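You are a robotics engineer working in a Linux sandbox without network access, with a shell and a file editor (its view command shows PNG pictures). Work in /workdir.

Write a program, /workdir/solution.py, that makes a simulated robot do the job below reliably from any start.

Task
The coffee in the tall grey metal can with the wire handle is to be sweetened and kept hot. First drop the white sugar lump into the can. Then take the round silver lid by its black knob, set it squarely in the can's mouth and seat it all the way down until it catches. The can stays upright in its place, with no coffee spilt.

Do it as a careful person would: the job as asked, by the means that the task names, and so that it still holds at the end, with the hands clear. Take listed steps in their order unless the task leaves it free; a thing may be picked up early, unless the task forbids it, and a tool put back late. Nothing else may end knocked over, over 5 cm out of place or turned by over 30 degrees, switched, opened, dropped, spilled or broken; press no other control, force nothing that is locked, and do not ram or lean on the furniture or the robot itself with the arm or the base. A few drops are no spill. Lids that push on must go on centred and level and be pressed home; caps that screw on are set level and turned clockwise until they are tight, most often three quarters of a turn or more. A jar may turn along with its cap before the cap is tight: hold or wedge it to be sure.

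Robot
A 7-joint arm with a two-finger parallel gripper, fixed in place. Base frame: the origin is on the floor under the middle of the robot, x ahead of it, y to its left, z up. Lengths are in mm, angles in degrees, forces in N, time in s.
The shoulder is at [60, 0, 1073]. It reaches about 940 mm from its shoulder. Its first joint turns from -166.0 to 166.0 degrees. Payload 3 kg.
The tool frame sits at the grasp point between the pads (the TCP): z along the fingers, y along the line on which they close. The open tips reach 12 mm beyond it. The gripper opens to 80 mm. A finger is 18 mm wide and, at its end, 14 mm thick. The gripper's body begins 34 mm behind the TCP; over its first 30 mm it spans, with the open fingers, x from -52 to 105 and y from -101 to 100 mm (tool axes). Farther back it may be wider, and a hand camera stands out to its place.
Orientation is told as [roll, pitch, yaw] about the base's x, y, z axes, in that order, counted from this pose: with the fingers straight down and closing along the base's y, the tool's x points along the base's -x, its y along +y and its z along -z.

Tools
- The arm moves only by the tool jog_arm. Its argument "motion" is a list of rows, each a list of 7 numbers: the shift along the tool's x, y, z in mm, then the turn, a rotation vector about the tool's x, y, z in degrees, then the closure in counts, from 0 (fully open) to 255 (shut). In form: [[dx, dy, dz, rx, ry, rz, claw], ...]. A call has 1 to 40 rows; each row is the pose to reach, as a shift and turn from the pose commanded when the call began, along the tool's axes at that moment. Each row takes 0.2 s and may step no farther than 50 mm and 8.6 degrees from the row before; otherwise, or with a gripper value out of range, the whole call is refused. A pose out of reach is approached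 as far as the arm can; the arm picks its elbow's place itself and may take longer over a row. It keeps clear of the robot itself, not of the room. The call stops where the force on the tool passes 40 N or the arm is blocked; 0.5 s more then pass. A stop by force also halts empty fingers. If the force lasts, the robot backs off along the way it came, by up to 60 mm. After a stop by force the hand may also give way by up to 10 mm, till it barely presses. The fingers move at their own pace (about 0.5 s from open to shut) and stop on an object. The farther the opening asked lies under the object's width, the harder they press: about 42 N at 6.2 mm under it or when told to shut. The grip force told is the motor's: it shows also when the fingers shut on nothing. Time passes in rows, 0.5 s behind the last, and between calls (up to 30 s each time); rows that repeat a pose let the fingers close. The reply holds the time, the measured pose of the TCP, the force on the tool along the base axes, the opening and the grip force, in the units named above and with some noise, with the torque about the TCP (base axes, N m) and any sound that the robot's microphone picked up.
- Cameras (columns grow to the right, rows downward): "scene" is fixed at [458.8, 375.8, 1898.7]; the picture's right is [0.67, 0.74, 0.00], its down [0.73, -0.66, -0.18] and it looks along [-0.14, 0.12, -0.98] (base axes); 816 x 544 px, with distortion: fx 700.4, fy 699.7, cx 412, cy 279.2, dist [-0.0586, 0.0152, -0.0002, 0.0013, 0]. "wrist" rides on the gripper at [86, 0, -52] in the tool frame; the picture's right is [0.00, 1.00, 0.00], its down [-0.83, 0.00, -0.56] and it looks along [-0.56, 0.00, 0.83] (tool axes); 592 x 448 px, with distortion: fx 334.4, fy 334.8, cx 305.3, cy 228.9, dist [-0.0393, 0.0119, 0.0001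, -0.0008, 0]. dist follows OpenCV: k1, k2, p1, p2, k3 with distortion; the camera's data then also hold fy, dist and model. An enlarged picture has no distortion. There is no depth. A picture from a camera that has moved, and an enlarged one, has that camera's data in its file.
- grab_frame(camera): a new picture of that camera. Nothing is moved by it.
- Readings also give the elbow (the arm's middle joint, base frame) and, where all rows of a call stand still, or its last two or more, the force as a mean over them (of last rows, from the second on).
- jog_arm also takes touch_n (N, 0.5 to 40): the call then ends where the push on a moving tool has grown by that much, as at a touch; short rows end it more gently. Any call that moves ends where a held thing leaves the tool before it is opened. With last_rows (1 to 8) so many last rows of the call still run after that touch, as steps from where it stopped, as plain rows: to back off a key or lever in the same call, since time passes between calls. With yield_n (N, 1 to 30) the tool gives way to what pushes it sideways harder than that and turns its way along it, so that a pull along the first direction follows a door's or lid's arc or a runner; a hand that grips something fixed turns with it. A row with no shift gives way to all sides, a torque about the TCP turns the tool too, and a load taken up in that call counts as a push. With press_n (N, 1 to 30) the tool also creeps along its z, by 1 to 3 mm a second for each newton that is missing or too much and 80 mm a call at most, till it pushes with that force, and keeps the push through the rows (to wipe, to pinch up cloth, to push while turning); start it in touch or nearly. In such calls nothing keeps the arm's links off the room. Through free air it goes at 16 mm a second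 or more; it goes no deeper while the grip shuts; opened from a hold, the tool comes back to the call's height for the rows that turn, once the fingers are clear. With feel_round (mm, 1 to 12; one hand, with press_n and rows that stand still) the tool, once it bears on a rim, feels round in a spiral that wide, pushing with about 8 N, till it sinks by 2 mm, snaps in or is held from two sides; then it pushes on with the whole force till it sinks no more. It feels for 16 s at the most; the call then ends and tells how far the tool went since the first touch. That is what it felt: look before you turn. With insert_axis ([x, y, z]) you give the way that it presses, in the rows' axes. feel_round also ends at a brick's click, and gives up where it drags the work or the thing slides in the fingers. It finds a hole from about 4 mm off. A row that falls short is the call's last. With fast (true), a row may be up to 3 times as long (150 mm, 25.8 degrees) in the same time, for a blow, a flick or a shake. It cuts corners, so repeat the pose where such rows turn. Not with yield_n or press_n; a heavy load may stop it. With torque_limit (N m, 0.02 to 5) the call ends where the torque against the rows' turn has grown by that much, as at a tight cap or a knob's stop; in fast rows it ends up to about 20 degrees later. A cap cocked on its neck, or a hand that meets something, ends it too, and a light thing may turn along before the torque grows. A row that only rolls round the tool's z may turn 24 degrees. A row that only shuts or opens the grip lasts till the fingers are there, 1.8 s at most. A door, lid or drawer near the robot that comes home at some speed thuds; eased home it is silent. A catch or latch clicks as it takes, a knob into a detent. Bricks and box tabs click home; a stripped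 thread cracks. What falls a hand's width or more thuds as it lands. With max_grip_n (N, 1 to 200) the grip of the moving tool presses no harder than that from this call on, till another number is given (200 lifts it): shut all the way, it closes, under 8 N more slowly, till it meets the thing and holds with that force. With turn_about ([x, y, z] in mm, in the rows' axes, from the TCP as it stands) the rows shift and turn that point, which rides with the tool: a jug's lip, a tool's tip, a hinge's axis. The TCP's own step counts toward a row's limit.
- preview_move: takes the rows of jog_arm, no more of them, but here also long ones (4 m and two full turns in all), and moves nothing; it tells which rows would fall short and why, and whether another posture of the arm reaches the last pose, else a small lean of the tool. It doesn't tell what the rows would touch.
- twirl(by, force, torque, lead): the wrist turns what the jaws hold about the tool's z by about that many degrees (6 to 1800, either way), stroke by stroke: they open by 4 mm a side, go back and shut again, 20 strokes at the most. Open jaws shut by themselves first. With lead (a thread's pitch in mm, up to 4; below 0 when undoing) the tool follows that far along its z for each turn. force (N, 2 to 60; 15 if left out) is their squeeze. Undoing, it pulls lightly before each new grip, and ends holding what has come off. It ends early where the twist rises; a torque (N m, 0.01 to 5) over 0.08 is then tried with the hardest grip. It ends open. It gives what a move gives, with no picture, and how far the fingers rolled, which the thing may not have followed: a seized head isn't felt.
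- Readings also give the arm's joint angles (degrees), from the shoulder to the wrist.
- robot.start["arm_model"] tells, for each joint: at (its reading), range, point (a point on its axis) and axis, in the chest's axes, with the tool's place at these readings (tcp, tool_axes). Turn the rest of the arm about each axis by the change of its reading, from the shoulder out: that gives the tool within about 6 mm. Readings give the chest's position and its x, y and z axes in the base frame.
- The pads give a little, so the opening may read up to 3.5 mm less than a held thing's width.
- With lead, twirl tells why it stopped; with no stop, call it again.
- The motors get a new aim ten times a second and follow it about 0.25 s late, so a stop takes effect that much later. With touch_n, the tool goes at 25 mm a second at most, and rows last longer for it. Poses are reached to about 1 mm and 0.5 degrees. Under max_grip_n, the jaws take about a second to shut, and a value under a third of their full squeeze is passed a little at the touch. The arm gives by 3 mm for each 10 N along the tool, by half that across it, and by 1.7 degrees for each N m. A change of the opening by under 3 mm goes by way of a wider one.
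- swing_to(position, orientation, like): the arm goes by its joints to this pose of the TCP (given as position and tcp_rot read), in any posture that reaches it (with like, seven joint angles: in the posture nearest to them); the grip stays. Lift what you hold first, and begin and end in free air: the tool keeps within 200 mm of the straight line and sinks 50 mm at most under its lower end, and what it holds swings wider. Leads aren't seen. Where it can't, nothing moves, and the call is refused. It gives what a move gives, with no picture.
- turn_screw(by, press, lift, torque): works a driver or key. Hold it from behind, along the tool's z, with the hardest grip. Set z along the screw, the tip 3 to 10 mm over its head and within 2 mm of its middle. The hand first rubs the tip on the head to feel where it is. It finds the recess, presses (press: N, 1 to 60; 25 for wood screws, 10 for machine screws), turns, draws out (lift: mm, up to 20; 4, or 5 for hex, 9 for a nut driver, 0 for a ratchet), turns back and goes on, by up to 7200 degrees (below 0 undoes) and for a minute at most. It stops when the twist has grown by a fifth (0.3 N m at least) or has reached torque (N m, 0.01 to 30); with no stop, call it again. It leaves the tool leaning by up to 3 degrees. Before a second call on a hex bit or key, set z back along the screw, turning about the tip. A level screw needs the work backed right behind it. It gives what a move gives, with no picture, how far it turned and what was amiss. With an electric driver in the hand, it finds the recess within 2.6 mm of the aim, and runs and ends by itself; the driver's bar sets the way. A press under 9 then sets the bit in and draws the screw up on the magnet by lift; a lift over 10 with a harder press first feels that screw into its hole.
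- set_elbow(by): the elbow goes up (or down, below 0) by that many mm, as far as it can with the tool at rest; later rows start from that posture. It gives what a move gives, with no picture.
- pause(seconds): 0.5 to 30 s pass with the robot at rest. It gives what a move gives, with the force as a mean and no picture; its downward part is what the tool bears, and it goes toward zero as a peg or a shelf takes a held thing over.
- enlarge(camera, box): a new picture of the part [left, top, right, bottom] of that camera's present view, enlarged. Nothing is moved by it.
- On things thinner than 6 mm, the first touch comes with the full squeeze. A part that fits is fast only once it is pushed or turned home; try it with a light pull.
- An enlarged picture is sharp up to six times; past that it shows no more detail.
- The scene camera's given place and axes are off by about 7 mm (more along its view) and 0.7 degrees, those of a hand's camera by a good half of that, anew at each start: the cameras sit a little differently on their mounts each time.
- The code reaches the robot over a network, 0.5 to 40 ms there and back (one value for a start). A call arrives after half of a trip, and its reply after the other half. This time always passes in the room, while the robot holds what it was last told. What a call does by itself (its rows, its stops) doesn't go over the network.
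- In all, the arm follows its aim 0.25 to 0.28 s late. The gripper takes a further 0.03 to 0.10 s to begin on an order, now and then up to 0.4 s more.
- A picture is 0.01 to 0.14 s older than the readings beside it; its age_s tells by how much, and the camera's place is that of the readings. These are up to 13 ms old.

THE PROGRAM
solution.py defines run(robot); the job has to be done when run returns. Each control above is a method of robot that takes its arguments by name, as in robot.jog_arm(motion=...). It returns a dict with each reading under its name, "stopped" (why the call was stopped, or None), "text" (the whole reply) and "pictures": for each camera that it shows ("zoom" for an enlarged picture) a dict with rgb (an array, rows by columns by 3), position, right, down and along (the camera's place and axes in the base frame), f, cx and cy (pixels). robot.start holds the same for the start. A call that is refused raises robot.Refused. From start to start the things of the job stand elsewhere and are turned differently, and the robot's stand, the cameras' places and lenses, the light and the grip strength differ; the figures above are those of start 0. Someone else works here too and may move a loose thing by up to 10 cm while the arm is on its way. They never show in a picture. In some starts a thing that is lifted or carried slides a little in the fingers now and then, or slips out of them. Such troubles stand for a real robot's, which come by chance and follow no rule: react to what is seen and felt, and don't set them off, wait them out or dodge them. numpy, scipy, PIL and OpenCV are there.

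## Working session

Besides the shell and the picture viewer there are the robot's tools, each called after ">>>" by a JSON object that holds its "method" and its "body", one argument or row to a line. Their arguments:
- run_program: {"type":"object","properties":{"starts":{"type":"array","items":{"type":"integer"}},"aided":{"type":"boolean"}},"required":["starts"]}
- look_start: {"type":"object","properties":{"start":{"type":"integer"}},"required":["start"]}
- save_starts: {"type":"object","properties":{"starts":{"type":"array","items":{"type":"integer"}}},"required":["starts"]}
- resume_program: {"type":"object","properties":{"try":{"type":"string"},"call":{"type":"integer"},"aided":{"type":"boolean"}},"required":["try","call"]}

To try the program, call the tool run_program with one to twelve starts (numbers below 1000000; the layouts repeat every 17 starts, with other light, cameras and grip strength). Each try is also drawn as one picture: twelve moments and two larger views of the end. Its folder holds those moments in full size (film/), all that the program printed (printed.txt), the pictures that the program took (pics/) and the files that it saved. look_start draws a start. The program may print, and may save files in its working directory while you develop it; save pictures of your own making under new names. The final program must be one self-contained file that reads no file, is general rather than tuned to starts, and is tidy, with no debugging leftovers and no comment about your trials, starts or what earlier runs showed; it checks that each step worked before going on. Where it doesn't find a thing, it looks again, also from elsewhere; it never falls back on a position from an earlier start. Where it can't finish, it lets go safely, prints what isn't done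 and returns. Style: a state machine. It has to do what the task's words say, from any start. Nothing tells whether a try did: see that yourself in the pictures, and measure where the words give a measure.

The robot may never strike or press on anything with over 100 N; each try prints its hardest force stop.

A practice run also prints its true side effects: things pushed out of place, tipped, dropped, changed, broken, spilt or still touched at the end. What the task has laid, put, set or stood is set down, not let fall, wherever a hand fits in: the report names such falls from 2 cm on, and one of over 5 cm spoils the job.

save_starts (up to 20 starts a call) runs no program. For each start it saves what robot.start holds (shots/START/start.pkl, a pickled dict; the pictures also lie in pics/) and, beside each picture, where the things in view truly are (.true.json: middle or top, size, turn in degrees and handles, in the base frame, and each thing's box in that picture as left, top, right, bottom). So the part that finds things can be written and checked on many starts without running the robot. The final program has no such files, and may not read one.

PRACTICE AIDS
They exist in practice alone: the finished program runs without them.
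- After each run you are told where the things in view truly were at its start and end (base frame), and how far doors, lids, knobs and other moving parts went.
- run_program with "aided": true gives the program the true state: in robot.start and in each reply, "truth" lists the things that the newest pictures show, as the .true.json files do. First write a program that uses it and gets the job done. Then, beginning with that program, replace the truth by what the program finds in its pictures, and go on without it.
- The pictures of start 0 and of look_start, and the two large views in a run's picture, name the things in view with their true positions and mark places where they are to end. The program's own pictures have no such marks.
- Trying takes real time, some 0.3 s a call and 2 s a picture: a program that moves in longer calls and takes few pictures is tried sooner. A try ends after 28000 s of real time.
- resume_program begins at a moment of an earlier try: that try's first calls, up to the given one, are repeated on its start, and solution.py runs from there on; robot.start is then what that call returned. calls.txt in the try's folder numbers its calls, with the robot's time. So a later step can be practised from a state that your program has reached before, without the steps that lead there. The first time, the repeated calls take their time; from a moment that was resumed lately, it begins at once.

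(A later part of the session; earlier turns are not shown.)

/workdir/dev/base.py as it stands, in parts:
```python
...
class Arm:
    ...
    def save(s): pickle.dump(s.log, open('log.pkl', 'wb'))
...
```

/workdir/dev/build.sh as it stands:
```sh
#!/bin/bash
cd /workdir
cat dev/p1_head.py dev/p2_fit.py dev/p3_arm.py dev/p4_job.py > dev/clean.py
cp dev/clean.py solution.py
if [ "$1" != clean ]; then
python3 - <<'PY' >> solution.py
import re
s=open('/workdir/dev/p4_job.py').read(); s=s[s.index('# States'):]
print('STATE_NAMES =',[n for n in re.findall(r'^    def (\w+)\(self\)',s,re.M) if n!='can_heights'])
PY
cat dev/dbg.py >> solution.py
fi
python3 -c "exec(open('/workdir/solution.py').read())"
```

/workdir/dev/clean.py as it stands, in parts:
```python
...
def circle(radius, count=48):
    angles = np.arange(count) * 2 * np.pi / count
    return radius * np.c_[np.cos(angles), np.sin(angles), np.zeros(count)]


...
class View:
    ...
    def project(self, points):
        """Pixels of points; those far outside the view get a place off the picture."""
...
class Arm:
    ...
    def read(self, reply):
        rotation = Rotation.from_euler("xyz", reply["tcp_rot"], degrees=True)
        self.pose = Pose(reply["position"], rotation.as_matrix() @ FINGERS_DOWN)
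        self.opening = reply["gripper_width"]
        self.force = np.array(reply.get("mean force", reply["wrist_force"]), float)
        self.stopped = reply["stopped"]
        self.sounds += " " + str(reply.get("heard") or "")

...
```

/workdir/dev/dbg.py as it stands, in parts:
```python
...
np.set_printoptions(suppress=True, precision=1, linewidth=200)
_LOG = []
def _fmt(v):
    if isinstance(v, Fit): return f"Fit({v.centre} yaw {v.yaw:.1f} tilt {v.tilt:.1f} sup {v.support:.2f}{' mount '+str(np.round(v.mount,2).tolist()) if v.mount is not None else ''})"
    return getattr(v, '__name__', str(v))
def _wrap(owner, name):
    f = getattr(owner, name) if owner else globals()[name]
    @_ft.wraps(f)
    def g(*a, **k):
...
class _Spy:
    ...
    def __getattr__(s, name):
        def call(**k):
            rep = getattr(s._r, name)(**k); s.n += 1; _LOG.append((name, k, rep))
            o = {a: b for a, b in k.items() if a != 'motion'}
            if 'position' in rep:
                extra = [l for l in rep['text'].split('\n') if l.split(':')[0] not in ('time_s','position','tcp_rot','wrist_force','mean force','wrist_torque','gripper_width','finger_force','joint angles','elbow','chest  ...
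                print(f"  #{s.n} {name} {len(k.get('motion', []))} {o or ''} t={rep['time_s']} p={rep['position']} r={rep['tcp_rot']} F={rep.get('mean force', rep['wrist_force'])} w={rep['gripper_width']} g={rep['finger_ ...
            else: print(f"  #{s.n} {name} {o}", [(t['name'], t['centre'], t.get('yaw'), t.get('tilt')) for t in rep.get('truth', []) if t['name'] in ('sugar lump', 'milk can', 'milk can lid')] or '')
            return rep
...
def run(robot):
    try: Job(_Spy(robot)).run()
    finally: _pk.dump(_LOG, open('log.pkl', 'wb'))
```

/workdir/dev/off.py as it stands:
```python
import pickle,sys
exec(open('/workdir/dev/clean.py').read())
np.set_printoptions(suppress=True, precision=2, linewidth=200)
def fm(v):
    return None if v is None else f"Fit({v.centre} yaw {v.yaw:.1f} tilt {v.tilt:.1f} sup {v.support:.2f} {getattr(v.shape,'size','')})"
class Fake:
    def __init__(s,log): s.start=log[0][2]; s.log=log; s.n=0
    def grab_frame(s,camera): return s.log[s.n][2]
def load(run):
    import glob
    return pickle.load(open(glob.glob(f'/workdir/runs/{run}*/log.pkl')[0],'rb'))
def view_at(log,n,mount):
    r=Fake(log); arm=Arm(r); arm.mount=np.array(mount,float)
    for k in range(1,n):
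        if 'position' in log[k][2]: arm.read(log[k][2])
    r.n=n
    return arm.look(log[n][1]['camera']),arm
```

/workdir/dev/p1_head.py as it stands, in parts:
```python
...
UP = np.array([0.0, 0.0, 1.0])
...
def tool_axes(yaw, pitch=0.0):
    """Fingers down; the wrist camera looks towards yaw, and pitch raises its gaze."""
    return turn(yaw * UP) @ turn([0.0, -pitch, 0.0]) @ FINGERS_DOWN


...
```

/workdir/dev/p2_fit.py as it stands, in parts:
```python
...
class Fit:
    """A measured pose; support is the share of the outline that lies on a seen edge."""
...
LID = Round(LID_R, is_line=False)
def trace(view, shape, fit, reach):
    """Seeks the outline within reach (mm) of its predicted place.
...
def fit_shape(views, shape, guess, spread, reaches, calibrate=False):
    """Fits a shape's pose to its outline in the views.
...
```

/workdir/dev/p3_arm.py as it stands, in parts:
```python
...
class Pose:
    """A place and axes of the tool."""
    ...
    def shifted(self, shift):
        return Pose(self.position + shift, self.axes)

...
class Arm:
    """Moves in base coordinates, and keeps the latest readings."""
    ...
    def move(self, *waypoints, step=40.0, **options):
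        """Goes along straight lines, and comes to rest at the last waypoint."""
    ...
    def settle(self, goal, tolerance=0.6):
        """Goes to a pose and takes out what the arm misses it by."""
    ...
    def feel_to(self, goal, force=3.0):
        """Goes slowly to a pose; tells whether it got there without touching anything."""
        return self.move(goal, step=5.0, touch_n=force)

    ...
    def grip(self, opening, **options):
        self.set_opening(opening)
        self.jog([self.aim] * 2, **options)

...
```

View /workdir/pics/t.png

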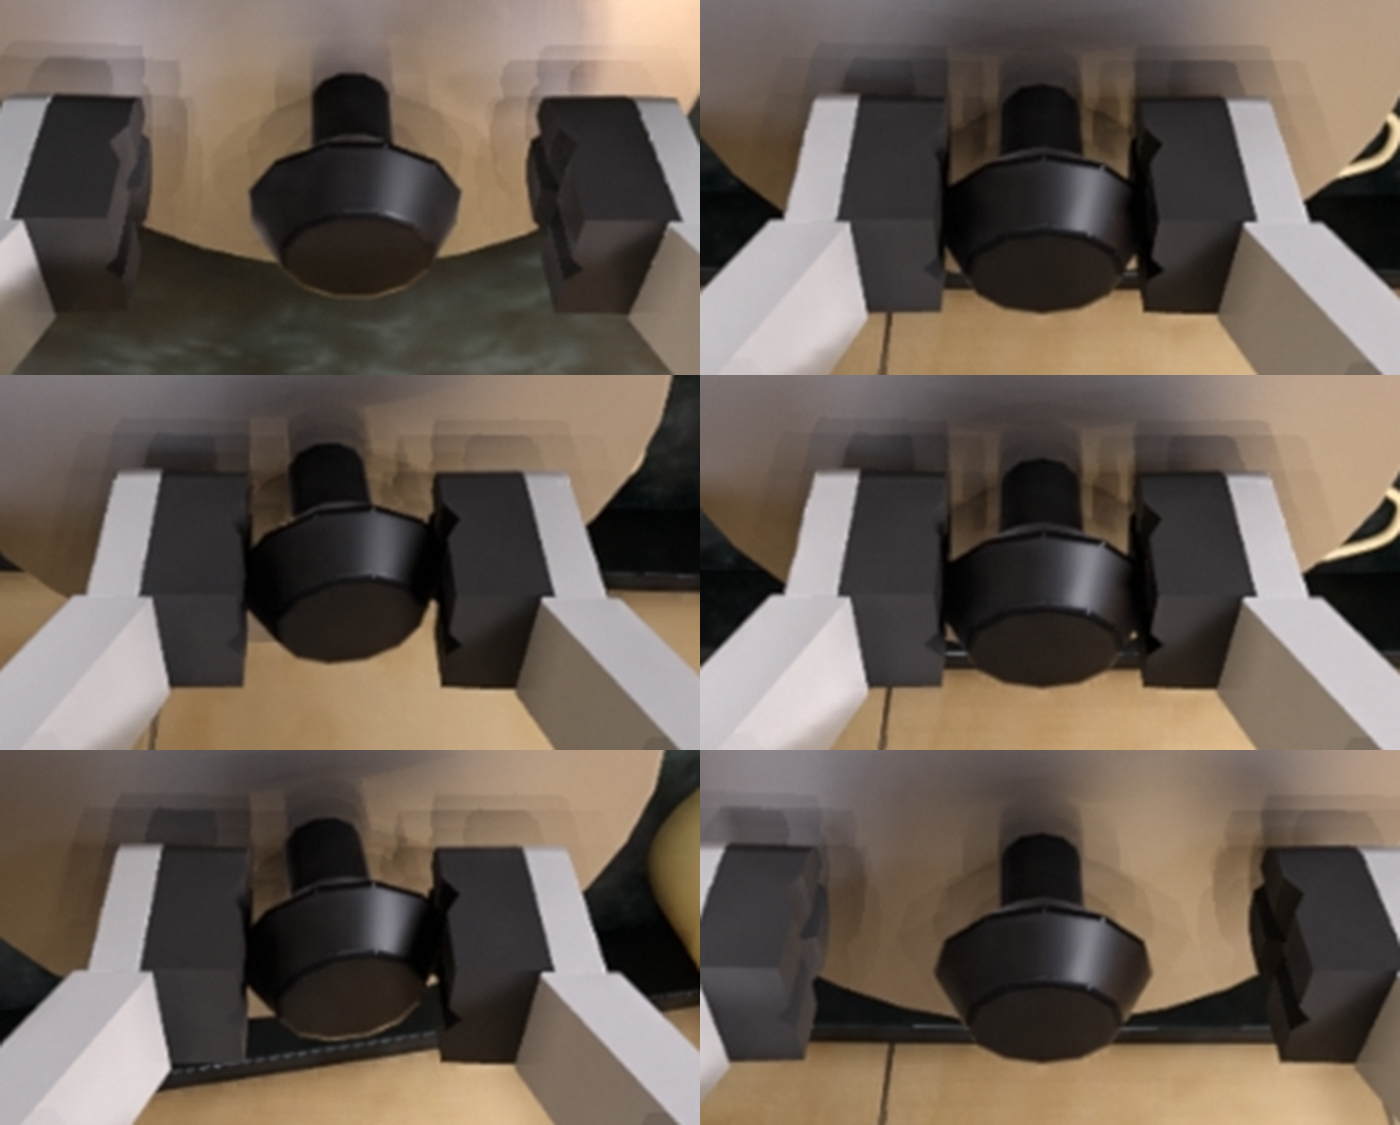

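>>> {"method": "run_program", "body": {
  "starts": [1,2,3],
  "aided": true
}}

```text
start 1: the program ran to its end; ended at 114 s after 60 calls; force stops 0; side effects: none; picture: runs/011_start1/film.png
truly, at the start (base frame, mm): sugar lump middle [262.0, 503.0, 857.0], turned 101.0 degrees; milk can middle [453.0, 512.0, 997.0], turned -135.0 degrees; milk can bail middle [520.0, 445.0, 1048.0], turned to -100.0 degrees (shut -100.0, open 0.0)
truly, at the end (base frame, mm): sugar lump middle [262.0, 503.0, 857.0], turned 101.0 degrees; milk can middle [453.0, 512.0, 997.0], turned -135.0 degrees; milk can bail middle [520.0, 445.0, 1048.0], turned to -100.0 degrees (shut -100.0, open 0.0); medium ring knob middle [448.0, 335.0, 876.0], turned to 0.0 degrees (shut 0.0, open 170.0)
truly, parts that move: milk can bail turns from -100 (shut) to 0 (open) degrees: -100 at the start, -100 to -100 on the way, -100 at the end; medium ring knob turns from 0 (shut) to 170 (open) degrees: 0 at the start, 0 to 0 on the way, 0 at the end; large ring knob turns from 0 (shut) to 170 (open) degrees: 0 at the start, 0 to 0 on the way, 0 at the end; wok ring knob turns from 0 (shut) to 170 (open) degrees: 0 at the start, 0 to 0 on the way, 0 at the end; lighter button slides from 0 (shut) to 4 (open) mm: -0 at the start, -0 to -0 on the way, -0 at the end
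.1 can [ 452.7  512.2 1082.7]
  #49 jog_arm 9  t=91.9 p=[261.0, 502.1, 1157.1] r=[-0.1, 0.0, 10.0] F=[-0.1, 0.21, 0.47] w=34.3 g=0.1
  #50 jog_arm 10  t=94.5 p=[245.0, 459.4, 1157.4] r=[0.1, -0.1, 68.1] F=[-0.07, -0.15, -0.05] w=80.2 g=0.1
  #51 grab_frame {'camera': 'wrist'} [('sugar lump', [262.0, 503.0, 857.0], 101.0, 0), ('milk can', [453.0, 512.0, 997.0], -135.0, 0), ('milk can lid', [283.0, 679.0, 866.0], -135.0, 0)]
    spot_lid -> Fit([282.7 675.1 857.5] yaw 0.0 tilt 0.0 sup 1.00)
    spot_lump -> Fit([261.  501.5 858.5] yaw 9.5 tilt 0.0 sup 1.00)
    choose_grasp -> (9.5483407910653, 0)
STATE reach sugar lump worktop 851.5 can [ 452.7  512.2 1082.7]
  #52 jog_arm 17  t=98.9 p=[261.2, 502.4, 915.7] r=[-0.2, 0.0, 9.8] F=[-0.28, 0.11, -0.61] w=34.4 g=0.1
  #53 grab_frame {'camera': 'wrist'} [('sugar lump', [262.0, 503.0, 857.0], 101.0, 0), ('milk can', [453.0, 512.0, 997.0], -135.0, 0), ('milk can lid', [283.0, 679.0, 866.0], -135.0, 0)]
    spot_lump -> Fit([262.7 503.7 856.9] yaw 10.3 tilt 0.0 sup 1.00)
    measure -> None
STATE look_down sugar lump worktop 851.5 can [ 452.7  512.2 1082.7]
  #54 jog_arm 9  t=101.5 p=[261.0, 501.6, 1158.4] r=[-0.2, 0.0, 9.8] F=[-0.23, -0.72, 0.59] w=34.4 g=0.1
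  #55 jog_arm 10  t=104.1 p=[244.6, 459.8, 1158.1] r=[0.0, -0.1, 68.1] F=[0.07, -0.03, 0.08] w=80.1 g=0.0
  #56 grab_frame {'camera': 'wrist'} [('sugar lump', [262.0, 503.0, 857.0], 101.0, 0), ('milk can', [453.0, 512.0, 997.0], -135.0, 0), ('milk can lid', [283.0, 679.0, 866.0], -135.0, 0)]
    spot_lid -> Fit([283.1 674.8 857.8] yaw 0.0 tilt 0.0 sup 1.00)
    spot_lump -> Fit([261.4 501.3 858.8] yaw 10.1 tilt 0.0 sup 1.00)
    choose_grasp -> (10.117195878170897, 0)
STATE reach sugar lump worktop 851.8 can [ 452.7  512.2 1082.7]
  #57 jog_arm 17  t=108.5 p=[261.5, 501.1, 916.2] r=[-0.2, 0.0, 10.2] F=[0.11, 0.24, -0.62] w=34.5 g=0.1
  #58 grab_frame {'camera': 'wrist'} [('sugar lump', [262.0, 503.0, 857.0], 101.0, 0), ('milk can', [453.0, 512.0, 997.0], -135.0, 0), ('milk can lid', [283.0, 679.0, 866.0], -135.0, 0)]
    spot_lump -> Fit([262.7 503.7 856.8] yaw 10.2 tilt 0.0 sup 1.00)
    measure -> None
Giving up: too many tries at 'look_down' with the sugar lump.
  #59 jog_arm 9  t=111.1 p=[261.0, 500.9, 1158.2] r=[-0.2, 0.0, 10.2] F=[-0.07, -0.07, 0.45] w=34.5 g=0.1
  #60 jog_arm 10  t=113.7 p=[213.8, 369.8, 1217.6] r=[0.0, 0.3, 67.6] F=[0.09, -0.69, -0.13] w=34.5 g=0.0
Not done: the sugar lump is not in the can.
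Not done: the lid is not seated on the can.

start 2: the program ran to its end; ended at 76 s after 52 calls; force stops 0; side effects: none; picture: runs/011_start2/film.png
truly, at the start (base frame, mm): sugar lump middle [175.0, 669.0, 857.0], turned 148.0 degrees; milk can middle [452.0, 512.0, 997.0], turned -135.0 degrees; milk can bail middle [519.0, 445.0, 1048.0], turned to -100.0 degrees (shut -100.0, open 0.0)
truly, at the end (base frame, mm): milk can middle [452.0, 512.0, 997.0], turned -135.0 degrees; milk can lid middle [452.0, 512.0, 1098.0], turned -157.0 degrees; milk can bail middle [520.0, 445.0, 1048.0], turned to -100.0 degrees (shut -100.0, open 0.0); medium ring knob middle [448.0, 335.0, 876.0], turned to 0.0 degrees (shut 0.0, open 170.0)
truly, parts that move: milk can bail turns from -100 (shut) to 0 (open) degrees: -100 at the start, -100 to -100 on the way, -100 at the end; medium ring knob turns from 0 (shut) to 170 (open) degrees: 0 at the start, 0 to 0 on the way, 0 at the end; large ring knob turns from 0 (shut) to 170 (open) degrees: 0 at the start, 0 to 0 on the way, 0 at the end; wok ring knob turns from 0 (shut) to 170 (open) degrees: 0 at the start, 0 to 0 on the way, 0 at the end; simmer ring knob turns from 0 (shut) to 170 (open) degrees: 0 at the start, 0 to 0 on the way, 0 at the end; lighter button slides from 0 (shut) to 4 (open) mm: -0 at the start, -0 to -0 on the way, -0 at the end; crockery cupboard right drawer slides from 0 (shut) to 359 (open) mm: 0 at the start, 0 to 0 on the way, 0 at the end
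 g=38.6
  #38 jog_arm 3  t=59.1 p=[452.5, 511.4, 1122.3] r=[4.0, -0.6, 52.7] F=[0.08, 0.01, -0.28] w=22.2 g=39.0
  #39 jog_arm 3  t=60.2 p=[451.2, 512.6, 1122.3] r=[4.1, -0.6, 52.7] F=[0.11, -0.01, -0.15] w=22.2 g=38.8
  #40 grab_frame {'camera': 'wrist'} [('sugar lump', [433.0, 516.0, 951.0], 8.0, 99), ('milk can', [452.0, 512.0, 997.0], -135.0, 0), ('milk can lid', [451.0, 513.0, 1111.0], -157.0, 1)]
    see_held_lid -> Fit([ 450.8  513.3 1101.6] yaw -22.4 tilt 0.6 sup 0.83)
  #41 jog_arm 3  t=61.5 p=[452.9, 510.7, 1116.5] r=[4.5, 0.0, 52.5] F=[0.49, -0.17, -0.35] w=22.2 g=38.7
  #42 jog_arm 3  t=62.6 p=[452.8, 510.8, 1117.5] r=[4.5, 0.0, 52.5] F=[-0.15, 0.02, -0.54] w=22.2 g=39.1
  #43 jog_arm 3  t=63.7 p=[452.3, 512.1, 1116.8] r=[4.7, -0.2, 52.8] F=[-0.12, -0.17, -0.57] w=21.6 g=39.2
  #44 jog_arm 3  t=64.9 p=[452.7, 510.7, 1116.4] r=[4.7, -0.2, 52.8] F=[-0.05, 0.17, -0.3] w=21.6 g=39.0
  #45 grab_frame {'camera': 'wrist'} [('sugar lump', [433.0, 516.0, 951.0], 8.0, 99), ('milk can', [452.0, 512.0, 997.0], -135.0, 0), ('milk can lid', [453.0, 511.0, 1105.0], -157.0, 1)]
    see_held_lid -> Fit([ 452.5  511.4 1095.7] yaw -22.3 tilt 0.3 sup 0.80)
STATE press_lid lid worktop 850.0 can [ 451.8  511.8 1081.9]
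  #46 jog_arm 6 {'touch_n': 3.0} t=66.3 p=[452.7, 511.3, 1111.1] r=[4.6, -0.2, 52.8] F=[0.3, 0.2, 1.3] w=21.6 g=38.9 stopped in row 3: the force on the tool changed by as much as was asked; the commanded pose now lies on the row's line, as far along as the tool got
  #47 jog_arm 12 {'press_n': 20} t=69.2 p=[452.4, 511.7, 1109.5] r=[4.3, -0.8, 52.8] F=[0.05, -0.1, 17.35] w=21.6 g=39.1 heard: snap
  #48 jog_arm 8 {'press_n': 2} t=71.3 p=[452.4, 511.2, 1109.6] r=[4.5, -0.4, 52.8] F=[-0.81, 1.77, 4.62] w=21.6 g=39.3
STATE release_lid lid worktop 850.0 can [ 451.8  511.8 1081.9]
  #49 jog_arm 2  t=72.5 p=[452.8, 510.7, 1109.1] r=[4.5, -0.4, 52.8] F=[-0.22, 0.45, 0.21] w=45.6 g=0.1
  #50 jog_arm 4  t=73.8 p=[452.4, 511.7, 1157.0] r=[4.5, -0.4, 52.8] F=[0.15, -0.47, 0.26] w=45.6 g=0.0
  #51 grab_frame {'camera': 'wrist'} [('sugar lump', [426.0, 505.0, 925.0], 20.0, 90), ('milk can', [452.0, 512.0, 997.0], -135.0, 0), ('milk can lid', [452.0, 512.0, 1098.0], -157.0, 0)]
    fit_shape -> Fit([ 452.2  512.4 1088.6] yaw 0.0 tilt 0.4 sup 0.85)
STATE withdraw lid worktop 850.0 can [ 451.8  511.8 1081.9]
  #52 jog_arm 10  t=76.3 p=[212.1, 369.4, 1219.1] r=[-0.2, 0.2, 67.4] F=[-0.57, -0.57, -0.02] w=45.6 g=0.1
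Done: the sugar is in the coffee and the lid has caught.

start 3: the program ran to its end; ended at 80 s after 57 calls; force stops 0; side effects: none; picture: runs/011_start3/film.png
truly, at the start (base frame, mm): sugar lump middle [276.0, 564.0, 857.0], turned 84.0 degrees; milk can middle [523.0, 512.0, 997.0], turned -135.0 degrees
truly, at the end (base frame, mm): milk can middle [523.0, 512.0, 997.0], turned -135.0 degrees; milk can lid middle [523.0, 512.0, 1098.0], turned -148.0 degrees; milk can bail middle [590.0, 445.0, 1048.0], turned to -100.0 degrees (shut -100.0, open 0.0); medium ring knob middle [519.0, 335.0, 876.0], turned to 0.0 degrees (shut 0.0, open 170.0)
truly, parts that move: milk can bail turns from -100 (shut) to 0 (open) degrees: -100 at the start, -100 to -100 on the way, -100 at the end; medium ring knob turns from 0 (shut) to 170 (open) degrees: 0 at the start, 0 to 0 on the way, 0 at the end; large ring knob turns from 0 (shut) to 170 (open) degrees: 0 at the start, 0 to 0 on the way, 0 at the end; wok ring knob turns from 0 (shut) to 170 (open) degrees: 0 at the start, 0 to 0 on the way, 0 at the end; simmer ring knob turns from 0 (shut) to 170 (open) degrees: 0 at the start, 0 to 0 on the way, 0 at the end; lighter button slides from 0 (shut) to 4 (open) mm: -0 at the start, -0 to -0 on the way, -0 at the end; crockery cupboard right drawer slides from 0 (shut) to 359 (open) mm: 0 at the start, 0 to 0 on the way, 0 at the end; flask pump slides from 0 (shut) to 22 (open) mm: -0 at the start, -0 to -0 on the way, -0 at the end
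, 512.0, 1108.0], -148.0, 4)]
    see_held_lid -> Fit([ 523.1  512.4 1100.5] yaw -12.2 tilt 3.0 sup 0.75)
  #44 jog_arm 3  t=64.3 p=[522.1, 511.6, 1118.3] r=[-7.4, 2.1, 47.6] F=[-0.1, -0.11, -0.62] w=21.3 g=36.3
  #45 jog_arm 3  t=65.4 p=[522.9, 512.8, 1118.1] r=[-7.4, 2.1, 47.6] F=[-0.14, 0.14, -0.01] w=21.3 g=35.7
  #46 jog_arm 3  t=66.5 p=[523.1, 512.2, 1118.0] r=[-7.5, 2.8, 47.6] F=[-0.12, 0.35, -0.52] w=21.3 g=35.9
  #47 jog_arm 3  t=67.6 p=[521.8, 511.7, 1117.3] r=[-7.8, 2.4, 47.6] F=[0.4, 0.05, -0.6] w=21.3 g=35.7
  #48 grab_frame {'camera': 'wrist'} [('sugar lump', [522.0, 525.0, 951.0], -7.0, 100), ('milk can', [523.0, 512.0, 997.0], -135.0, 0), ('milk can lid', [522.0, 512.0, 1104.0], -149.0, 3)]
    see_held_lid -> Fit([ 522.4  511.1 1095.7] yaw -12.3 tilt 2.4 sup 0.83)
  #49 jog_arm 3  t=69.0 p=[522.5, 511.5, 1116.6] r=[-7.5, -0.3, 47.6] F=[0.05, 0.13, -0.08] w=21.3 g=36.2
  #50 grab_frame {'camera': 'wrist'} [('sugar lump', [522.0, 525.0, 951.0], -7.0, 100), ('milk can', [523.0, 512.0, 997.0], -135.0, 0), ('milk can lid', [523.0, 512.0, 1104.0], -148.0, 0)]
    see_held_lid -> Fit([ 523.8  511.8 1095.1] yaw -12.3 tilt 0.4 sup 0.85)
STATE press_lid lid worktop 853.0 can [ 523.4  511.6 1082.8]
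  #51 jog_arm 5 {'touch_n': 3.0} t=70.2 p=[522.2, 510.9, 1113.0] r=[-7.5, -0.4, 47.6] F=[-0.3, 1.5, -0.4] w=21.3 g=36.1 stopped in row 3: the force on the tool changed by as much as was asked; the commanded pose now lies on the row's line, as far along as the tool got
  #52 jog_arm 12 {'press_n': 20} t=73.1 p=[522.4, 511.4, 1111.5] r=[-7.6, -1.0, 47.7] F=[-2.37, 1.37, 17.25] w=21.3 g=36.0 heard: snap
  #53 jog_arm 8 {'press_n': 2} t=75.2 p=[522.4, 511.2, 1111.6] r=[-7.6, -0.4, 47.7] F=[-0.56, 1.79, 3.58] w=21.3 g=35.8
STATE release_lid lid worktop 853.0 can [ 523.4  511.6 1082.8]
  #54 jog_arm 2  t=76.4 p=[522.2, 510.8, 1111.1] r=[-7.5, -0.1, 47.7] F=[0.18, 0.34, 0.41] w=46.4 g=0.1
  #55 jog_arm 4  t=77.7 p=[523.4, 511.1, 1158.4] r=[-7.5, -0.1, 47.7] F=[-0.18, 0.02, 0.83] w=46.4 g=0.0
  #56 grab_frame {'camera': 'wrist'} [('sugar lump', [512.0, 524.0, 925.0], 3.0, 90), ('milk can', [523.0, 512.0, 997.0], -135.0, 0), ('milk can lid', [523.0, 512.0, 1098.0], -148.0, 0)]
    fit_shape -> Fit([ 523.6  511.7 1091.2] yaw 0.0 tilt 2.1 sup 0.74)
STATE withdraw lid worktop 853.0 can [ 523.4  511.6 1082.8]
  #57 jog_arm 11  t=80.4 p=[246.8, 354.8, 1219.5] r=[0.3, 0.3, 62.7] F=[-0.77, -0.18, 0.32] w=46.4 g=0.1
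Done: the sugar is in the coffee and the lid has caught.
```

```bash
cd /workdir; python3 - <<'E'
p='dev/dbg.py'; s=open(p).read()
s=s.replace("_LOG = []\n","_LOG = []\n_TR = []\n_print = print\ndef print(*a):\n    t = ' '.join(str(x) for x in a); _TR.append(t)\n    if not t.startswith((' ', 'STATE')): _print(t)\n")
s=s.replace("finally: _pk.dump(_LOG, open('log.pkl', 'wb'))","finally:\n        _pk.dump(_LOG, open('log.pkl', 'wb')); open('trace.txt', 'w').write('\\n'.join(_TR) + '\\n')\n        _print(' '.join(t.split()[1] for t in _TR if t.startswith('STATE')))")
s=s.replace("[(t['name'], t['centre'], t.get('yaw'), t.get('tilt')) for t in","[(t['name'].split()[-1], *t['centre'], t.get('yaw'), t.get('tilt')) for t in")
open(p,'w').write(s)
E
for s in 2 3; do grep -A22 "STATE reach lid" runs/011_start$s/printed.txt | sed -e "s/('sugar lump[^)]*), ('milk can',[^)]*), //" | cut -c1-170; echo; done; head -24 runs/011_start1/printed.txt | cut -c1-150
```

```text
STATE reach lid worktop 850.0 can [ 452.   512.3 1081.9]
  #26 jog_arm 10  t=45.3 p=[282.2, 683.5, 917.5] r=[0.2, -0.1, 75.1] F=[0.3, 0.09, -0.23] w=47.3 g=0.0
  #27 grab_frame {'camera': 'wrist'} [('milk can lid', [283.0, 679.0, 866.0], -135.0, 0)]
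    measure -> Fit([282.7 679.2 856.2] yaw -0.0 tilt 0.3 sup 0.67)
  #28 jog_arm 11 {'touch_n': 3.0} t=48.1 p=[281.4, 675.2, 876.9] r=[0.2, -0.1, 75.1] F=[-0.02, -0.12, 0.26] w=46.0 g=0.0
  #29 grab_frame {'camera': 'wrist'} [('milk can lid', [283.0, 679.0, 866.0], -135.0, 0)]
    confirm -> Fit([282.5 679.1 856.4] yaw -0.0 tilt 0.1 sup 0.83)
  #30 jog_arm 3 {'touch_n': 3.0} t=49.2 p=[282.9, 679.0, 876.8] r=[-0.2, 0.0, 75.1] F=[-0.14, 0.15, 0.09] w=46.0 g=0.0
  #31 grab_frame {'camera': 'wrist'} [('milk can lid', [283.0, 679.0, 866.0], -135.0, 0)]
    confirm -> Fit([282.8 679.1 856.5] yaw -0.0 tilt 0.1 sup 0.85)
STATE grasp lid worktop 850.0 can [ 452.   512.3 1081.9]
  #32 jog_arm 2 {'max_grip_n': 200.0} t=50.4 p=[282.9, 679.0, 877.3] r=[-0.1, 0.0, 75.1] F=[-0.25, 0.18, 0.54] w=22.3 g=38.8
STATE carry lid worktop 850.0 can [ 452.   512.3 1081.9]
  #33 jog_arm 10  t=52.9 p=[281.2, 678.9, 1157.7] r=[-0.2, 0.0, 75.1] F=[0.27, -0.53, 0.4] w=22.3 g=39.5
  #34 jog_arm 8  t=55.0 p=[449.8, 513.2, 1177.2] r=[-0.1, 0.0, 52.7] F=[0.36, -0.51, -0.05] w=22.2 g=39.3
  #35 grab_frame {'camera': 'wrist'} [('milk can lid', [450.0, 513.0, 1166.0], -157.0, 4)]
    see_held_lid -> Fit([ 450.8  512.3 1156.3] yaw -22.3 tilt 4.3 sup 0.85)
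    fit_shape -> Fit([ 451.8  511.8 1081.9] yaw 0.0 tilt 0.0 sup 0.86)
STATE align_lid lid worktop 850.0 can [ 451.8  511.8 1081.9]
  #36 jog_arm 5  t=56.8 p=[451.4, 511.2, 1123.0] r=[4.1, -0.6, 52.7] F=[-0.18, 0.21, -0.54] w=22.2 g=39.1
  #37 jog_arm 3  t=57.9 p=[452.5, 511.4, 1121.6] r=[4.0, -0.6, 52.7] F=[0.17, -0.09, -0.4] w=22.2 g=38.6
  #38 jog_arm 3  t=59.1 p=[452.5, 511.4, 1122.3] r=[4.0, -0.6, 52.7] F=[0.08, 0.01, -0.28] w=22.2 g=39.0
  #39 jog_arm 3  t=60.2 p=[451.2, 512.6, 1122.3] r=[4.1, -0.6, 52.7] F=[0.11, -0.01, -0.15] w=22.2 g=38.8

STATE reach lid worktop 853.0 can [ 523.   511.8 1082.8]
  #29 jog_arm 9  t=48.0 p=[352.0, 683.1, 924.5] r=[0.2, 0.1, 60.1] F=[0.05, 0.06, -0.33] w=47.1 g=0.0
  #30 grab_frame {'camera': 'wrist'} [('milk can lid', [354.0, 679.0, 866.0], -135.0, 0)]
    measure -> Fit([354.1 678.1 857.7] yaw -0.0 tilt 0.1 sup 0.95)
  #31 jog_arm 12 {'touch_n': 3.0} t=50.9 p=[354.9, 674.8, 877.0] r=[0.2, 0.1, 60.1] F=[-0.16, -0.2, 0.02] w=45.9 g=0.1
  #32 grab_frame {'camera': 'wrist'} [('milk can lid', [354.0, 679.0, 866.0], -135.0, 0)]
    confirm -> Fit([354.2 678.4 857.6] yaw -0.0 tilt 0.1 sup 0.89)
  #33 jog_arm 3 {'touch_n': 3.0} t=52.1 p=[353.8, 677.6, 877.2] r=[-0.2, -0.2, 60.1] F=[-0.06, 0.0, 0.18] w=45.9 g=0.0
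  #34 grab_frame {'camera': 'wrist'} [('milk can lid', [354.0, 679.0, 866.0], -135.0, 0)]
    confirm -> Fit([354.3 678.4 857.5] yaw 0.0 tilt 0.1 sup 0.89)
STATE grasp lid worktop 853.0 can [ 523.   511.8 1082.8]
  #35 jog_arm 2 {'max_grip_n': 200.0} t=53.2 p=[353.9, 677.6, 877.2] r=[-0.1, -0.2, 60.1] F=[-0.03, -0.01, 0.24] w=21.7 g=35.9
STATE carry lid worktop 853.0 can [ 523.   511.8 1082.8]
  #36 jog_arm 10  t=55.7 p=[349.0, 664.4, 1157.6] r=[-0.2, -0.2, 60.1] F=[0.27, -0.12, 0.61] w=21.3 g=36.3
  #37 jog_arm 8  t=57.9 p=[523.4, 509.5, 1174.8] r=[-0.1, -0.2, 47.9] F=[0.42, -0.65, -0.3] w=21.3 g=36.3
  #38 grab_frame {'camera': 'wrist'} [('milk can lid', [523.0, 511.0, 1162.0], -148.0, 7)]
    see_held_lid -> Fit([ 523.   510.9 1156.6] yaw -12.1 tilt 5.1 sup 0.63)
    fit_shape -> Fit([ 523.4  511.6 1082.8] yaw 0.0 tilt 0.0 sup 0.98)
STATE align_lid lid worktop 853.0 can [ 523.4  511.6 1082.8]
  #39 jog_arm 5  t=59.6 p=[523.6, 510.3, 1121.0] r=[-4.8, 1.7, 47.8] F=[-0.11, 0.07, -0.63] w=21.3 g=36.2
  #40 jog_arm 3  t=60.7 p=[521.7, 511.3, 1121.4] r=[-4.5, 2.1, 47.8] F=[0.11, 0.32, -0.47] w=21.3 g=35.9
  #41 jog_arm 3  t=61.8 p=[523.9, 511.8, 1120.3] r=[-4.9, 2.4, 47.8] F=[0.24, 0.08, -0.37] w=21.3 g=36.7
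  #42 jog_arm 3  t=63.0 p=[523.1, 511.8, 1121.4] r=[-4.5, 2.1, 47.8] F=[-0.02, 0.08, -0.57] w=21.3 g=36.0

STATE survey sugar lump worktop None can None
    spot_lid -> Fit([289.5 680.8 869.7] yaw 0.0 tilt 0.0 sup 1.00)
    spot_can -> Fit([ 457.1  513.3 1089.9] yaw 0.0 tilt 0.0 sup 1.00)
    spot_lump -> Fit([267.7 506.3 870.7] yaw 11.9 tilt 0.0 sup 1.00)
STATE measure_can sugar lump worktop 863.7 can [ 457.1  513.3 1089.9]
  #1 jog_arm 12  t=6.1 p=[442.3, 493.4, 1175.1] r=[0.2, -0.1, 52.3] F=[0.75, 0.1, -0.34] w=79.8 g=0.0
  #2 grab_frame {'camera': 'wrist'} [('sugar lump', [262.0, 503.0, 857.0], 101.0, 0), ('milk can', [453.0, 512.0, 997.0], -135.0, 0), ('milk can lid',
    spot_can -> Fit([ 455.4  515.2 1074.3] yaw 0.0 tilt 0.0 sup 0.97)
  #3 jog_arm 6  t=8.1 p=[434.2, 487.7, 1141.8] r=[-0.2, -27.9, 52.4] F=[0.04, 0.06, 0.27] w=79.8 g=0.1
  #4 grab_frame {'camera': 'wrist'} [('sugar lump', [262.0, 503.0, 857.0], 101.0, 0), ('milk can', [453.0, 512.0, 997.0], -135.0, 0), ('milk can lid',
  #5 jog_arm 10  t=10.7 p=[455.0, 515.2, 1141.7] r=[-0.1, -0.1, -2.5] F=[0.06, -0.37, -0.06] w=79.8 g=0.1
  #6 grab_frame {'camera': 'wrist'} [('sugar lump', [262.0, 503.0, 857.0], 101.0, 0), ('milk can', [453.0, 512.0, 997.0], -135.0, 0), ('milk can lid',
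  #7 jog_arm 16  t=14.5 p=[455.4, 515.7, 1142.2] r=[-0.1, 0.2, 107.3] F=[0.07, 0.19, -0.11] w=79.8 g=0.1
  #8 grab_frame {'camera': 'wrist'} [('sugar lump', [262.0, 503.0, 857.0], 101.0, 0), ('milk can', [453.0, 512.0, 997.0], -135.0, 0), ('milk can lid',
    fit_shape -> Fit([ 452.7  512.2 1082.7] yaw 0.0 tilt 0.0 sup 0.73 mount [0.89, 3.18, -10.15, 0.48, -0.17, -0.17])
STATE look_down sugar lump worktop 856.5 can [ 452.7  512.2 1082.7]
  #9 jog_arm 3  t=15.9 p=[455.2, 515.4, 1157.8] r=[-0.1, 0.2, 107.3] F=[-0.01, -0.26, 0.37] w=79.8 g=0.0
  #10 jog_arm 8  t=18.1 p=[250.1, 464.6, 1157.4] r=[0.1, 0.1, 67.6] F=[-0.59, -0.42, 0.1] w=79.8 g=0.0
  #11 grab_frame {'camera': 'wrist'} [('sugar lump', [262.0, 503.0, 857.0], 101.0, 0), ('milk can', [453.0, 512.0, 997.0], -135.0, 0), ('milk can lid'
    spot_lid -> Fit([282.8 675.7 857. ] yaw 0.0 tilt 0.0 sup 1.00)
    spot_lump -> Fit([261.1 501.7 858. ] yaw 9.7 tilt 0.0 sup 1.00)
    choose_grasp -> (9.719832933766757, 0)
STATE reach sugar lump worktop 851.0 can [ 452.7  512.2 1082.7]
  #12 jog_arm 17  t=22.5 p=[261.3, 501.4, 917.2] r=[-0.1, 0.1, 9.6] F=[0.12, 0.03, -0.46] w=34.4 g=0.0
```

```bash
cd /workdir; cat > dev/ex6.py <<'E'
def run(robot):
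    st=dict(robot.start)
    arm=Arm.__new__(Arm); arm.robot=robot; arm.mount=np.zeros(6); arm.claw=108; arm.sounds=""
    r=robot.pause(seconds=0.5); arm.read(r); arm.aim=arm.pose
    def lid():
        r=robot.pause(seconds=0.5)
        t=[t for t in r.get('truth',[]) if t['name']=='milk can lid']
        return t[0]
    out=[]
    for f in (200,20,10):
      for z in (873,874.5,876,877.5,879,881):
        t=lid(); c=np.array(t['centre'],float)
        g=Pose([c[0],c[1],z],tool_axes(60))
        arm.settle(g); p=arm.pose.position.copy()
        arm.grip(0,max_grip_n=f); w0=arm.opening
        arm.move(g.shifted(25*UP)); t1=lid(); w1=arm.opening
        robot.pause(seconds=8); arm.move(g.shifted(26*UP)); t2=lid(); w2=arm.opening
        print(f,z,np.round(p-c,1),'w',w0,w1,w2,'tilt',t1.get('tilt'),t2.get('tilt'),'dz',round(arm.pose.position[2]-t2['centre'][2],1))
        arm.feel_to(g); arm.grip(46)
E
cat dev/p1_head.py dev/p2_fit.py dev/p3_arm.py dev/ex6.py > solution.py
```

```text
(no output)
```

>>> {"method": "resume_program", "body": {
  "try": "011_start3",
  "call": 34,
  "aided": true
}}

```text
start 3: the program ran to its end; ended at 448 s after 212 calls; force stops 0; side effects: none; picture: runs/012_start3/film.png
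truly, at the start (base frame, mm): sugar lump middle [276.0, 564.0, 857.0], turned 84.0 degrees; milk can middle [523.0, 512.0, 997.0], turned -135.0 degrees
truly, at the end (base frame, mm): sugar lump middle [522.0, 525.0, 951.0], turned -7.0 degrees; milk can middle [523.0, 512.0, 997.0], turned -135.0 degrees; milk can lid middle [359.0, 680.0, 866.0], turned -136.0 degrees; gas lighter middle [205.0, 722.0, 861.0], turned -130.0 degrees; near pan support middle [590.0, 575.0, 890.0], turned -135.0 degrees; medium burner cap middle [648.0, 641.0, 896.0], turned -135.0 degrees; hob cord middle [696.0, 763.0, 864.0]; pump flask middle [473.0, 971.0, 990.0], turned -61.0 degrees; milk can bail middle [590.0, 445.0, 1048.0], turned to -100.0 degrees (shut -100.0, open 0.0); medium ring knob middle [519.0, 335.0, 876.0], turned to 0.0 degrees (shut 0.0, open 170.0); crockery cupboard right drawer middle [33.0, 860.0, 721.0], slid to 0.0 (shut 0.0, open 359.0); flask pump middle [496.0, 984.0, 1139.0], slid to -0.0 (shut 0.0, open 22.0); citrus press middle [122.0, 1027.0, 1042.0], turned -45.0 degrees; large ring knob middle [569.0, 285.0, 876.0], turned to 0.0 degrees (shut 0.0, open 170.0)
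truly, parts that move: milk can bail turns from -100 (shut) to 0 (open) degrees: -100 at the start, -100 to -100 on the way, -100 at the end; medium ring knob turns from 0 (shut) to 170 (open) degrees: 0 at the start, 0 to 0 on the way, 0 at the end; large ring knob turns from 0 (shut) to 170 (open) degrees: 0 at the start, 0 to 0 on the way, 0 at the end; wok ring knob turns from 0 (shut) to 170 (open) degrees: 0 at the start, 0 to 0 on the way, 0 at the end; simmer ring knob turns from 0 (shut) to 170 (open) degrees: 0 at the start, 0 to 0 on the way, 0 at the end; lighter button slides from 0 (shut) to 4 (open) mm: -0 at the start, -0 to -0 on the way, -0 at the end; crockery cupboard right drawer slides from 0 (shut) to 359 (open) mm: 0 at the start, 0 to 0 on the way, 0 at the end; pot cupboard left door turns from 0 (shut) to 100 (open) degrees: 0 at the start, 0 to 0 on the way, 0 at the end
200 873 [0.1 0.1 7.5] w 21.5 21.5 21.5 tilt 0 0 dz 7.2
200 874.5 [0.  0.5 8.5] w 21.7 21.7 21.7 tilt 0 0 dz 8.7
200 876 [ 0.5  0.  10.2] w 21.8 21.8 21.8 tilt 0 0 dz 10.6
200 877.5 [-0.5  0.1 11.2] w 21.7 21.7 21.7 tilt 0 0 dz 10.8
200 879 [ 0.2 -0.1 13.3] w 21.3 21.3 21.3 tilt 1 1 dz 13.5
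200 881 [ 0.  -0.2 15.1] w 21.6 21.6 21.6 tilt 0 0 dz 14.4
20 873 [-0.3 -1.   6.9] w 21.9 21.9 21.9 tilt 0 0 dz 7.3
20 874.5 [-0.1  0.5  8.3] w 22.2 22.2 22.2 tilt 0 0 dz 8.0
20 876 [-0.5 -0.6 10.4] w 22.4 22.4 22.3 tilt 0 0 dz 10.9
20 877.5 [-0.4 -0.2 11. ] w 22.2 22.2 22.2 tilt 0 0 dz 11.1
20 879 [-0.6  0.4 13.1] w 22.0 22.0 22.0 tilt 0 0 dz 12.5
20 881 [-0.5 -0.6 14.2] w 21.9 21.9 21.9 tilt 0 0 dz 14.0
10 873 [ 0.5 -0.3  7.1] w 23.0 23.0 23.0 tilt 0 0 dz 7.6
10 874.5 [0.2 0.3 8.7] w 23.0 23.0 23.0 tilt 0 0 dz 9.4
10 876 [-0.4 -0.5 10.4] w 22.9 22.8 22.8 tilt 0 1 dz 10.6
10 877.5 [ 0.2 -0.1 11.2] w 22.8 22.8 22.8 tilt 0 0 dz 11.3
10 879 [ 0.1 -0.1 13. ] w 22.7 22.7 22.7 tilt 0 0 dz 12.3
10 881 [-0.2 -0.3 15.4] w 22.7 22.7 22.7 tilt 0 0 dz 16.1
```

```bash
cd /workdir; cat > dev/ex6.py <<'E'
def run(robot):
    arm=Arm.__new__(Arm); arm.robot=robot; arm.mount=np.zeros(6); arm.claw=108; arm.sounds=""
    r=robot.pause(seconds=0.5); arm.read(r); arm.aim=arm.pose
    def lid():
        r=robot.pause(seconds=0.5)
        t=[t for t in r.get('truth',[]) if t['name']=='milk can lid']
        return t[0]
    for step,z,f,off in ((40,877.2,200,-1),(40,877.2,200,-1),(40,877.2,200,0),(15,877.2,200,-1),(40,874,200,0),(40,874,200,-1.5),(40,877,200,1.5),(40,877,20,1.5),(40,879,200,1.5),(40,875.5,200,1.5)):
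        t=lid(); c=np.array(t['centre'],float)
        g=Pose([c[0],c[1],z],tool_axes(60)); g=g.shifted(off*g.axes[:,1])
        arm.settle(g); p=arm.pose.position.copy()
        arm.grip(0,max_grip_n=f); o=[(arm.opening,lid().get('tilt'))]
        arm.move(g.shifted(45*UP),Pose(g.position+[-5,-14,280],g.axes),step=step); o.append((arm.opening,lid().get('tilt')))
        arm.move(Pose([523,511,1175],tool_axes(48)),step=step); o.append((arm.opening,lid().get('tilt')))
        arm.move(Pose(g.position+[-5,-14,280],g.axes),g.shifted(15*UP),step=step); o.append((arm.opening,lid().get('tilt')))
        print(step,z,f,off,np.round(p-c,1),t['yaw'],o)
        arm.feel_to(g); arm.grip(46)
E
cat dev/p1_head.py dev/p2_fit.py dev/p3_arm.py dev/ex6.py > solution.py
```

```text
(no output)
```

>>> {"method": "resume_program", "body": {
  "try": "011_start3",
  "call": 34,
  "aided": true
}}

```text
start 3: the program ran to its end; ended at 262 s after 140 calls; force stops 0; side effects: none; picture: runs/013_start3/film.png
truly, at the start (base frame, mm): sugar lump middle [276.0, 564.0, 857.0], turned 84.0 degrees; milk can middle [523.0, 512.0, 997.0], turned -135.0 degrees
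truly, at the end (base frame, mm): sugar lump middle [522.0, 525.0, 951.0], turned -7.0 degrees; milk can middle [523.0, 512.0, 997.0], turned -135.0 degrees; milk can lid middle [360.0, 676.0, 866.0], turned -135.0 degrees; gas lighter middle [205.0, 722.0, 861.0], turned -130.0 degrees; near pan support middle [590.0, 575.0, 890.0], turned -135.0 degrees; medium burner cap middle [648.0, 641.0, 896.0], turned -135.0 degrees; hob cord middle [696.0, 763.0, 864.0]; pump flask middle [473.0, 971.0, 990.0], turned -61.0 degrees; milk can bail middle [590.0, 445.0, 1048.0], turned to -100.0 degrees (shut -100.0, open 0.0); medium ring knob middle [519.0, 335.0, 876.0], turned to 0.0 degrees (shut 0.0, open 170.0); crockery cupboard right drawer middle [33.0, 860.0, 721.0], slid to 0.0 (shut 0.0, open 359.0); flask pump middle [496.0, 984.0, 1139.0], slid to -0.0 (shut 0.0, open 22.0); large ring knob middle [569.0, 285.0, 876.0], turned to 0.0 degrees (shut 0.0, open 170.0)
truly, parts that move: milk can bail turns from -100 (shut) to 0 (open) degrees: -100 at the start, -100 to -100 on the way, -100 at the end; medium ring knob turns from 0 (shut) to 170 (open) degrees: 0 at the start, 0 to 0 on the way, 0 at the end; crockery cupboard right drawer slides from 0 (shut) to 359 (open) mm: 0 at the start, 0 to 0 on the way, 0 at the end; flask pump slides from 0 (shut) to 22 (open) mm: -0 at the start, -0 to -0 on the way, -0 at the end; large ring knob turns from 0 (shut) to 170 (open) degrees: 0 at the start, 0 to 0 on the way, 0 at the end
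40 877.2 200 -1 [ 1.2 -0.9 10.9] -135.0 [(21.8, 0), (21.7, 0), (21.7, 0), (21.7, 0)]
40 877.2 200 -1 [ 0.8 -0.4 10.8] -129.0 [(21.3, 0), (21.3, 0), (21.3, 0), (21.1, 7)]
40 877.2 200 0 [ 0.1  0.5 11. ] -129.0 [(21.6, 0), (21.4, 0), (21.4, 0), (21.4, 0)]
15 877.2 200 -1 [ 0.9 -0.3 11.2] -129.0 [(22.1, 0), (21.6, 4), (21.5, 9), (21.3, 13)]
40 874 200 0 [-0.8 -0.7  7.4] -133.0 [(21.6, 0), (21.5, 3), (21.5, 3), (21.6, 4)]
40 874 200 -1.5 [ 0.8 -0.8  8.2] -137.0 [(21.4, 0), (21.4, 0), (21.4, 0), (21.4, 0)]
40 877 200 1.5 [-1.4 -0.2 10.6] -137.0 [(22.2, 0), (22.2, 0), (22.2, 0), (22.2, 0)]
40 877 20 1.5 [-1.6  0.8 11.5] -133.0 [(22.0, 0), (21.9, 1), (21.9, 0), (21.9, 0)]
40 879 200 1.5 [-1.2  1.  12.7] -133.0 [(21.7, 0), (21.6, 2), (21.6, 3), (21.6, 2)]
40 875.5 200 1.5 [-1.4  0.2  9.4] -133.0 [(21.4, 0), (21.4, 0), (21.7, 4), (21.7, 4)]
```

```bash
cd /workdir; dev/build.sh; cat >> dev/off.py <<'E'
import glob,re,os
def mount_of(run):
    d=glob.glob(f'/workdir/runs/{run}*')[0]
    t=open(d+'/trace.txt').read() if os.path.exists(d+'/trace.txt') else open(d+'/printed.txt').read()
    return eval(re.findall(r'mount (\[[^\]]*\])',t)[-1])
def truth(rep,name):
    t=[t for t in rep.get('truth',[]) if t['name']==name]
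    return t[0] if t else None
E
cat > dev/t2.py <<'E'
exec(open('/workdir/dev/off.py').read())
from PIL import Image
tiles=[]
for run,ns,c in (('011_start2',(27,31),[283,679,856]),('011_start3',(30,34),[354,679,856]),('010_start0',(29,31),[354,679,856])):
    log=load(run); m=mount_of(run)
    for n in ns:
        v,arm=view_at(log,n,m)
        f=fit_shape([v],LID,Fit(c),[4,4,4,0,0,0],(4,2,1.5)); print(fm(f))
        uv=v.project(f.centre+14*UP); S=5; x0,y0=int(uv[0])-55,int(uv[1])-50
        im=cv2.resize(np.clip((v.rgb[y0:y0+100,x0:x0+110]/255)**0.6*255,0,255).astype(np.uint8),None,fx=S,fy=S,interpolation=cv2.INTER_CUBIC)
        for r,z,col in ((11.3,20,(255,0,0)),(4.8,4,(0,255,0)),(7.7,26,(0,255,255))):
            for p in v.project(f.centre+z*UP+circle(r,36)):
                cv2.circle(im,(int((p[0]-x0+.5)*S),int((p[1]-y0+.5)*S)),2,col,-1)
        tiles.append(im)
Image.fromarray(np.vstack([np.hstack(tiles[0::2]),np.hstack(tiles[1::2])])).save('pics/t.png')
E
python3 dev/t2.py
```

```text
Fit([282.87 679.24 856.28] yaw 0.0 tilt 0.0 sup 1.00 )
Fit([282.8  679.09 856.47] yaw 0.0 tilt 0.0 sup 0.87 )
Fit([354.18 678.2  857.54] yaw 0.0 tilt 0.0 sup 1.00 )
Fit([354.28 678.44 857.43] yaw 0.0 tilt 0.0 sup 0.89 )
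Fit([353.99 678.01 857.09] yaw 0.0 tilt 0.0 sup 1.00 )
Fit([354.1  678.32 856.9 ] yaw 0.0 tilt 0.0 sup 0.88 )
```

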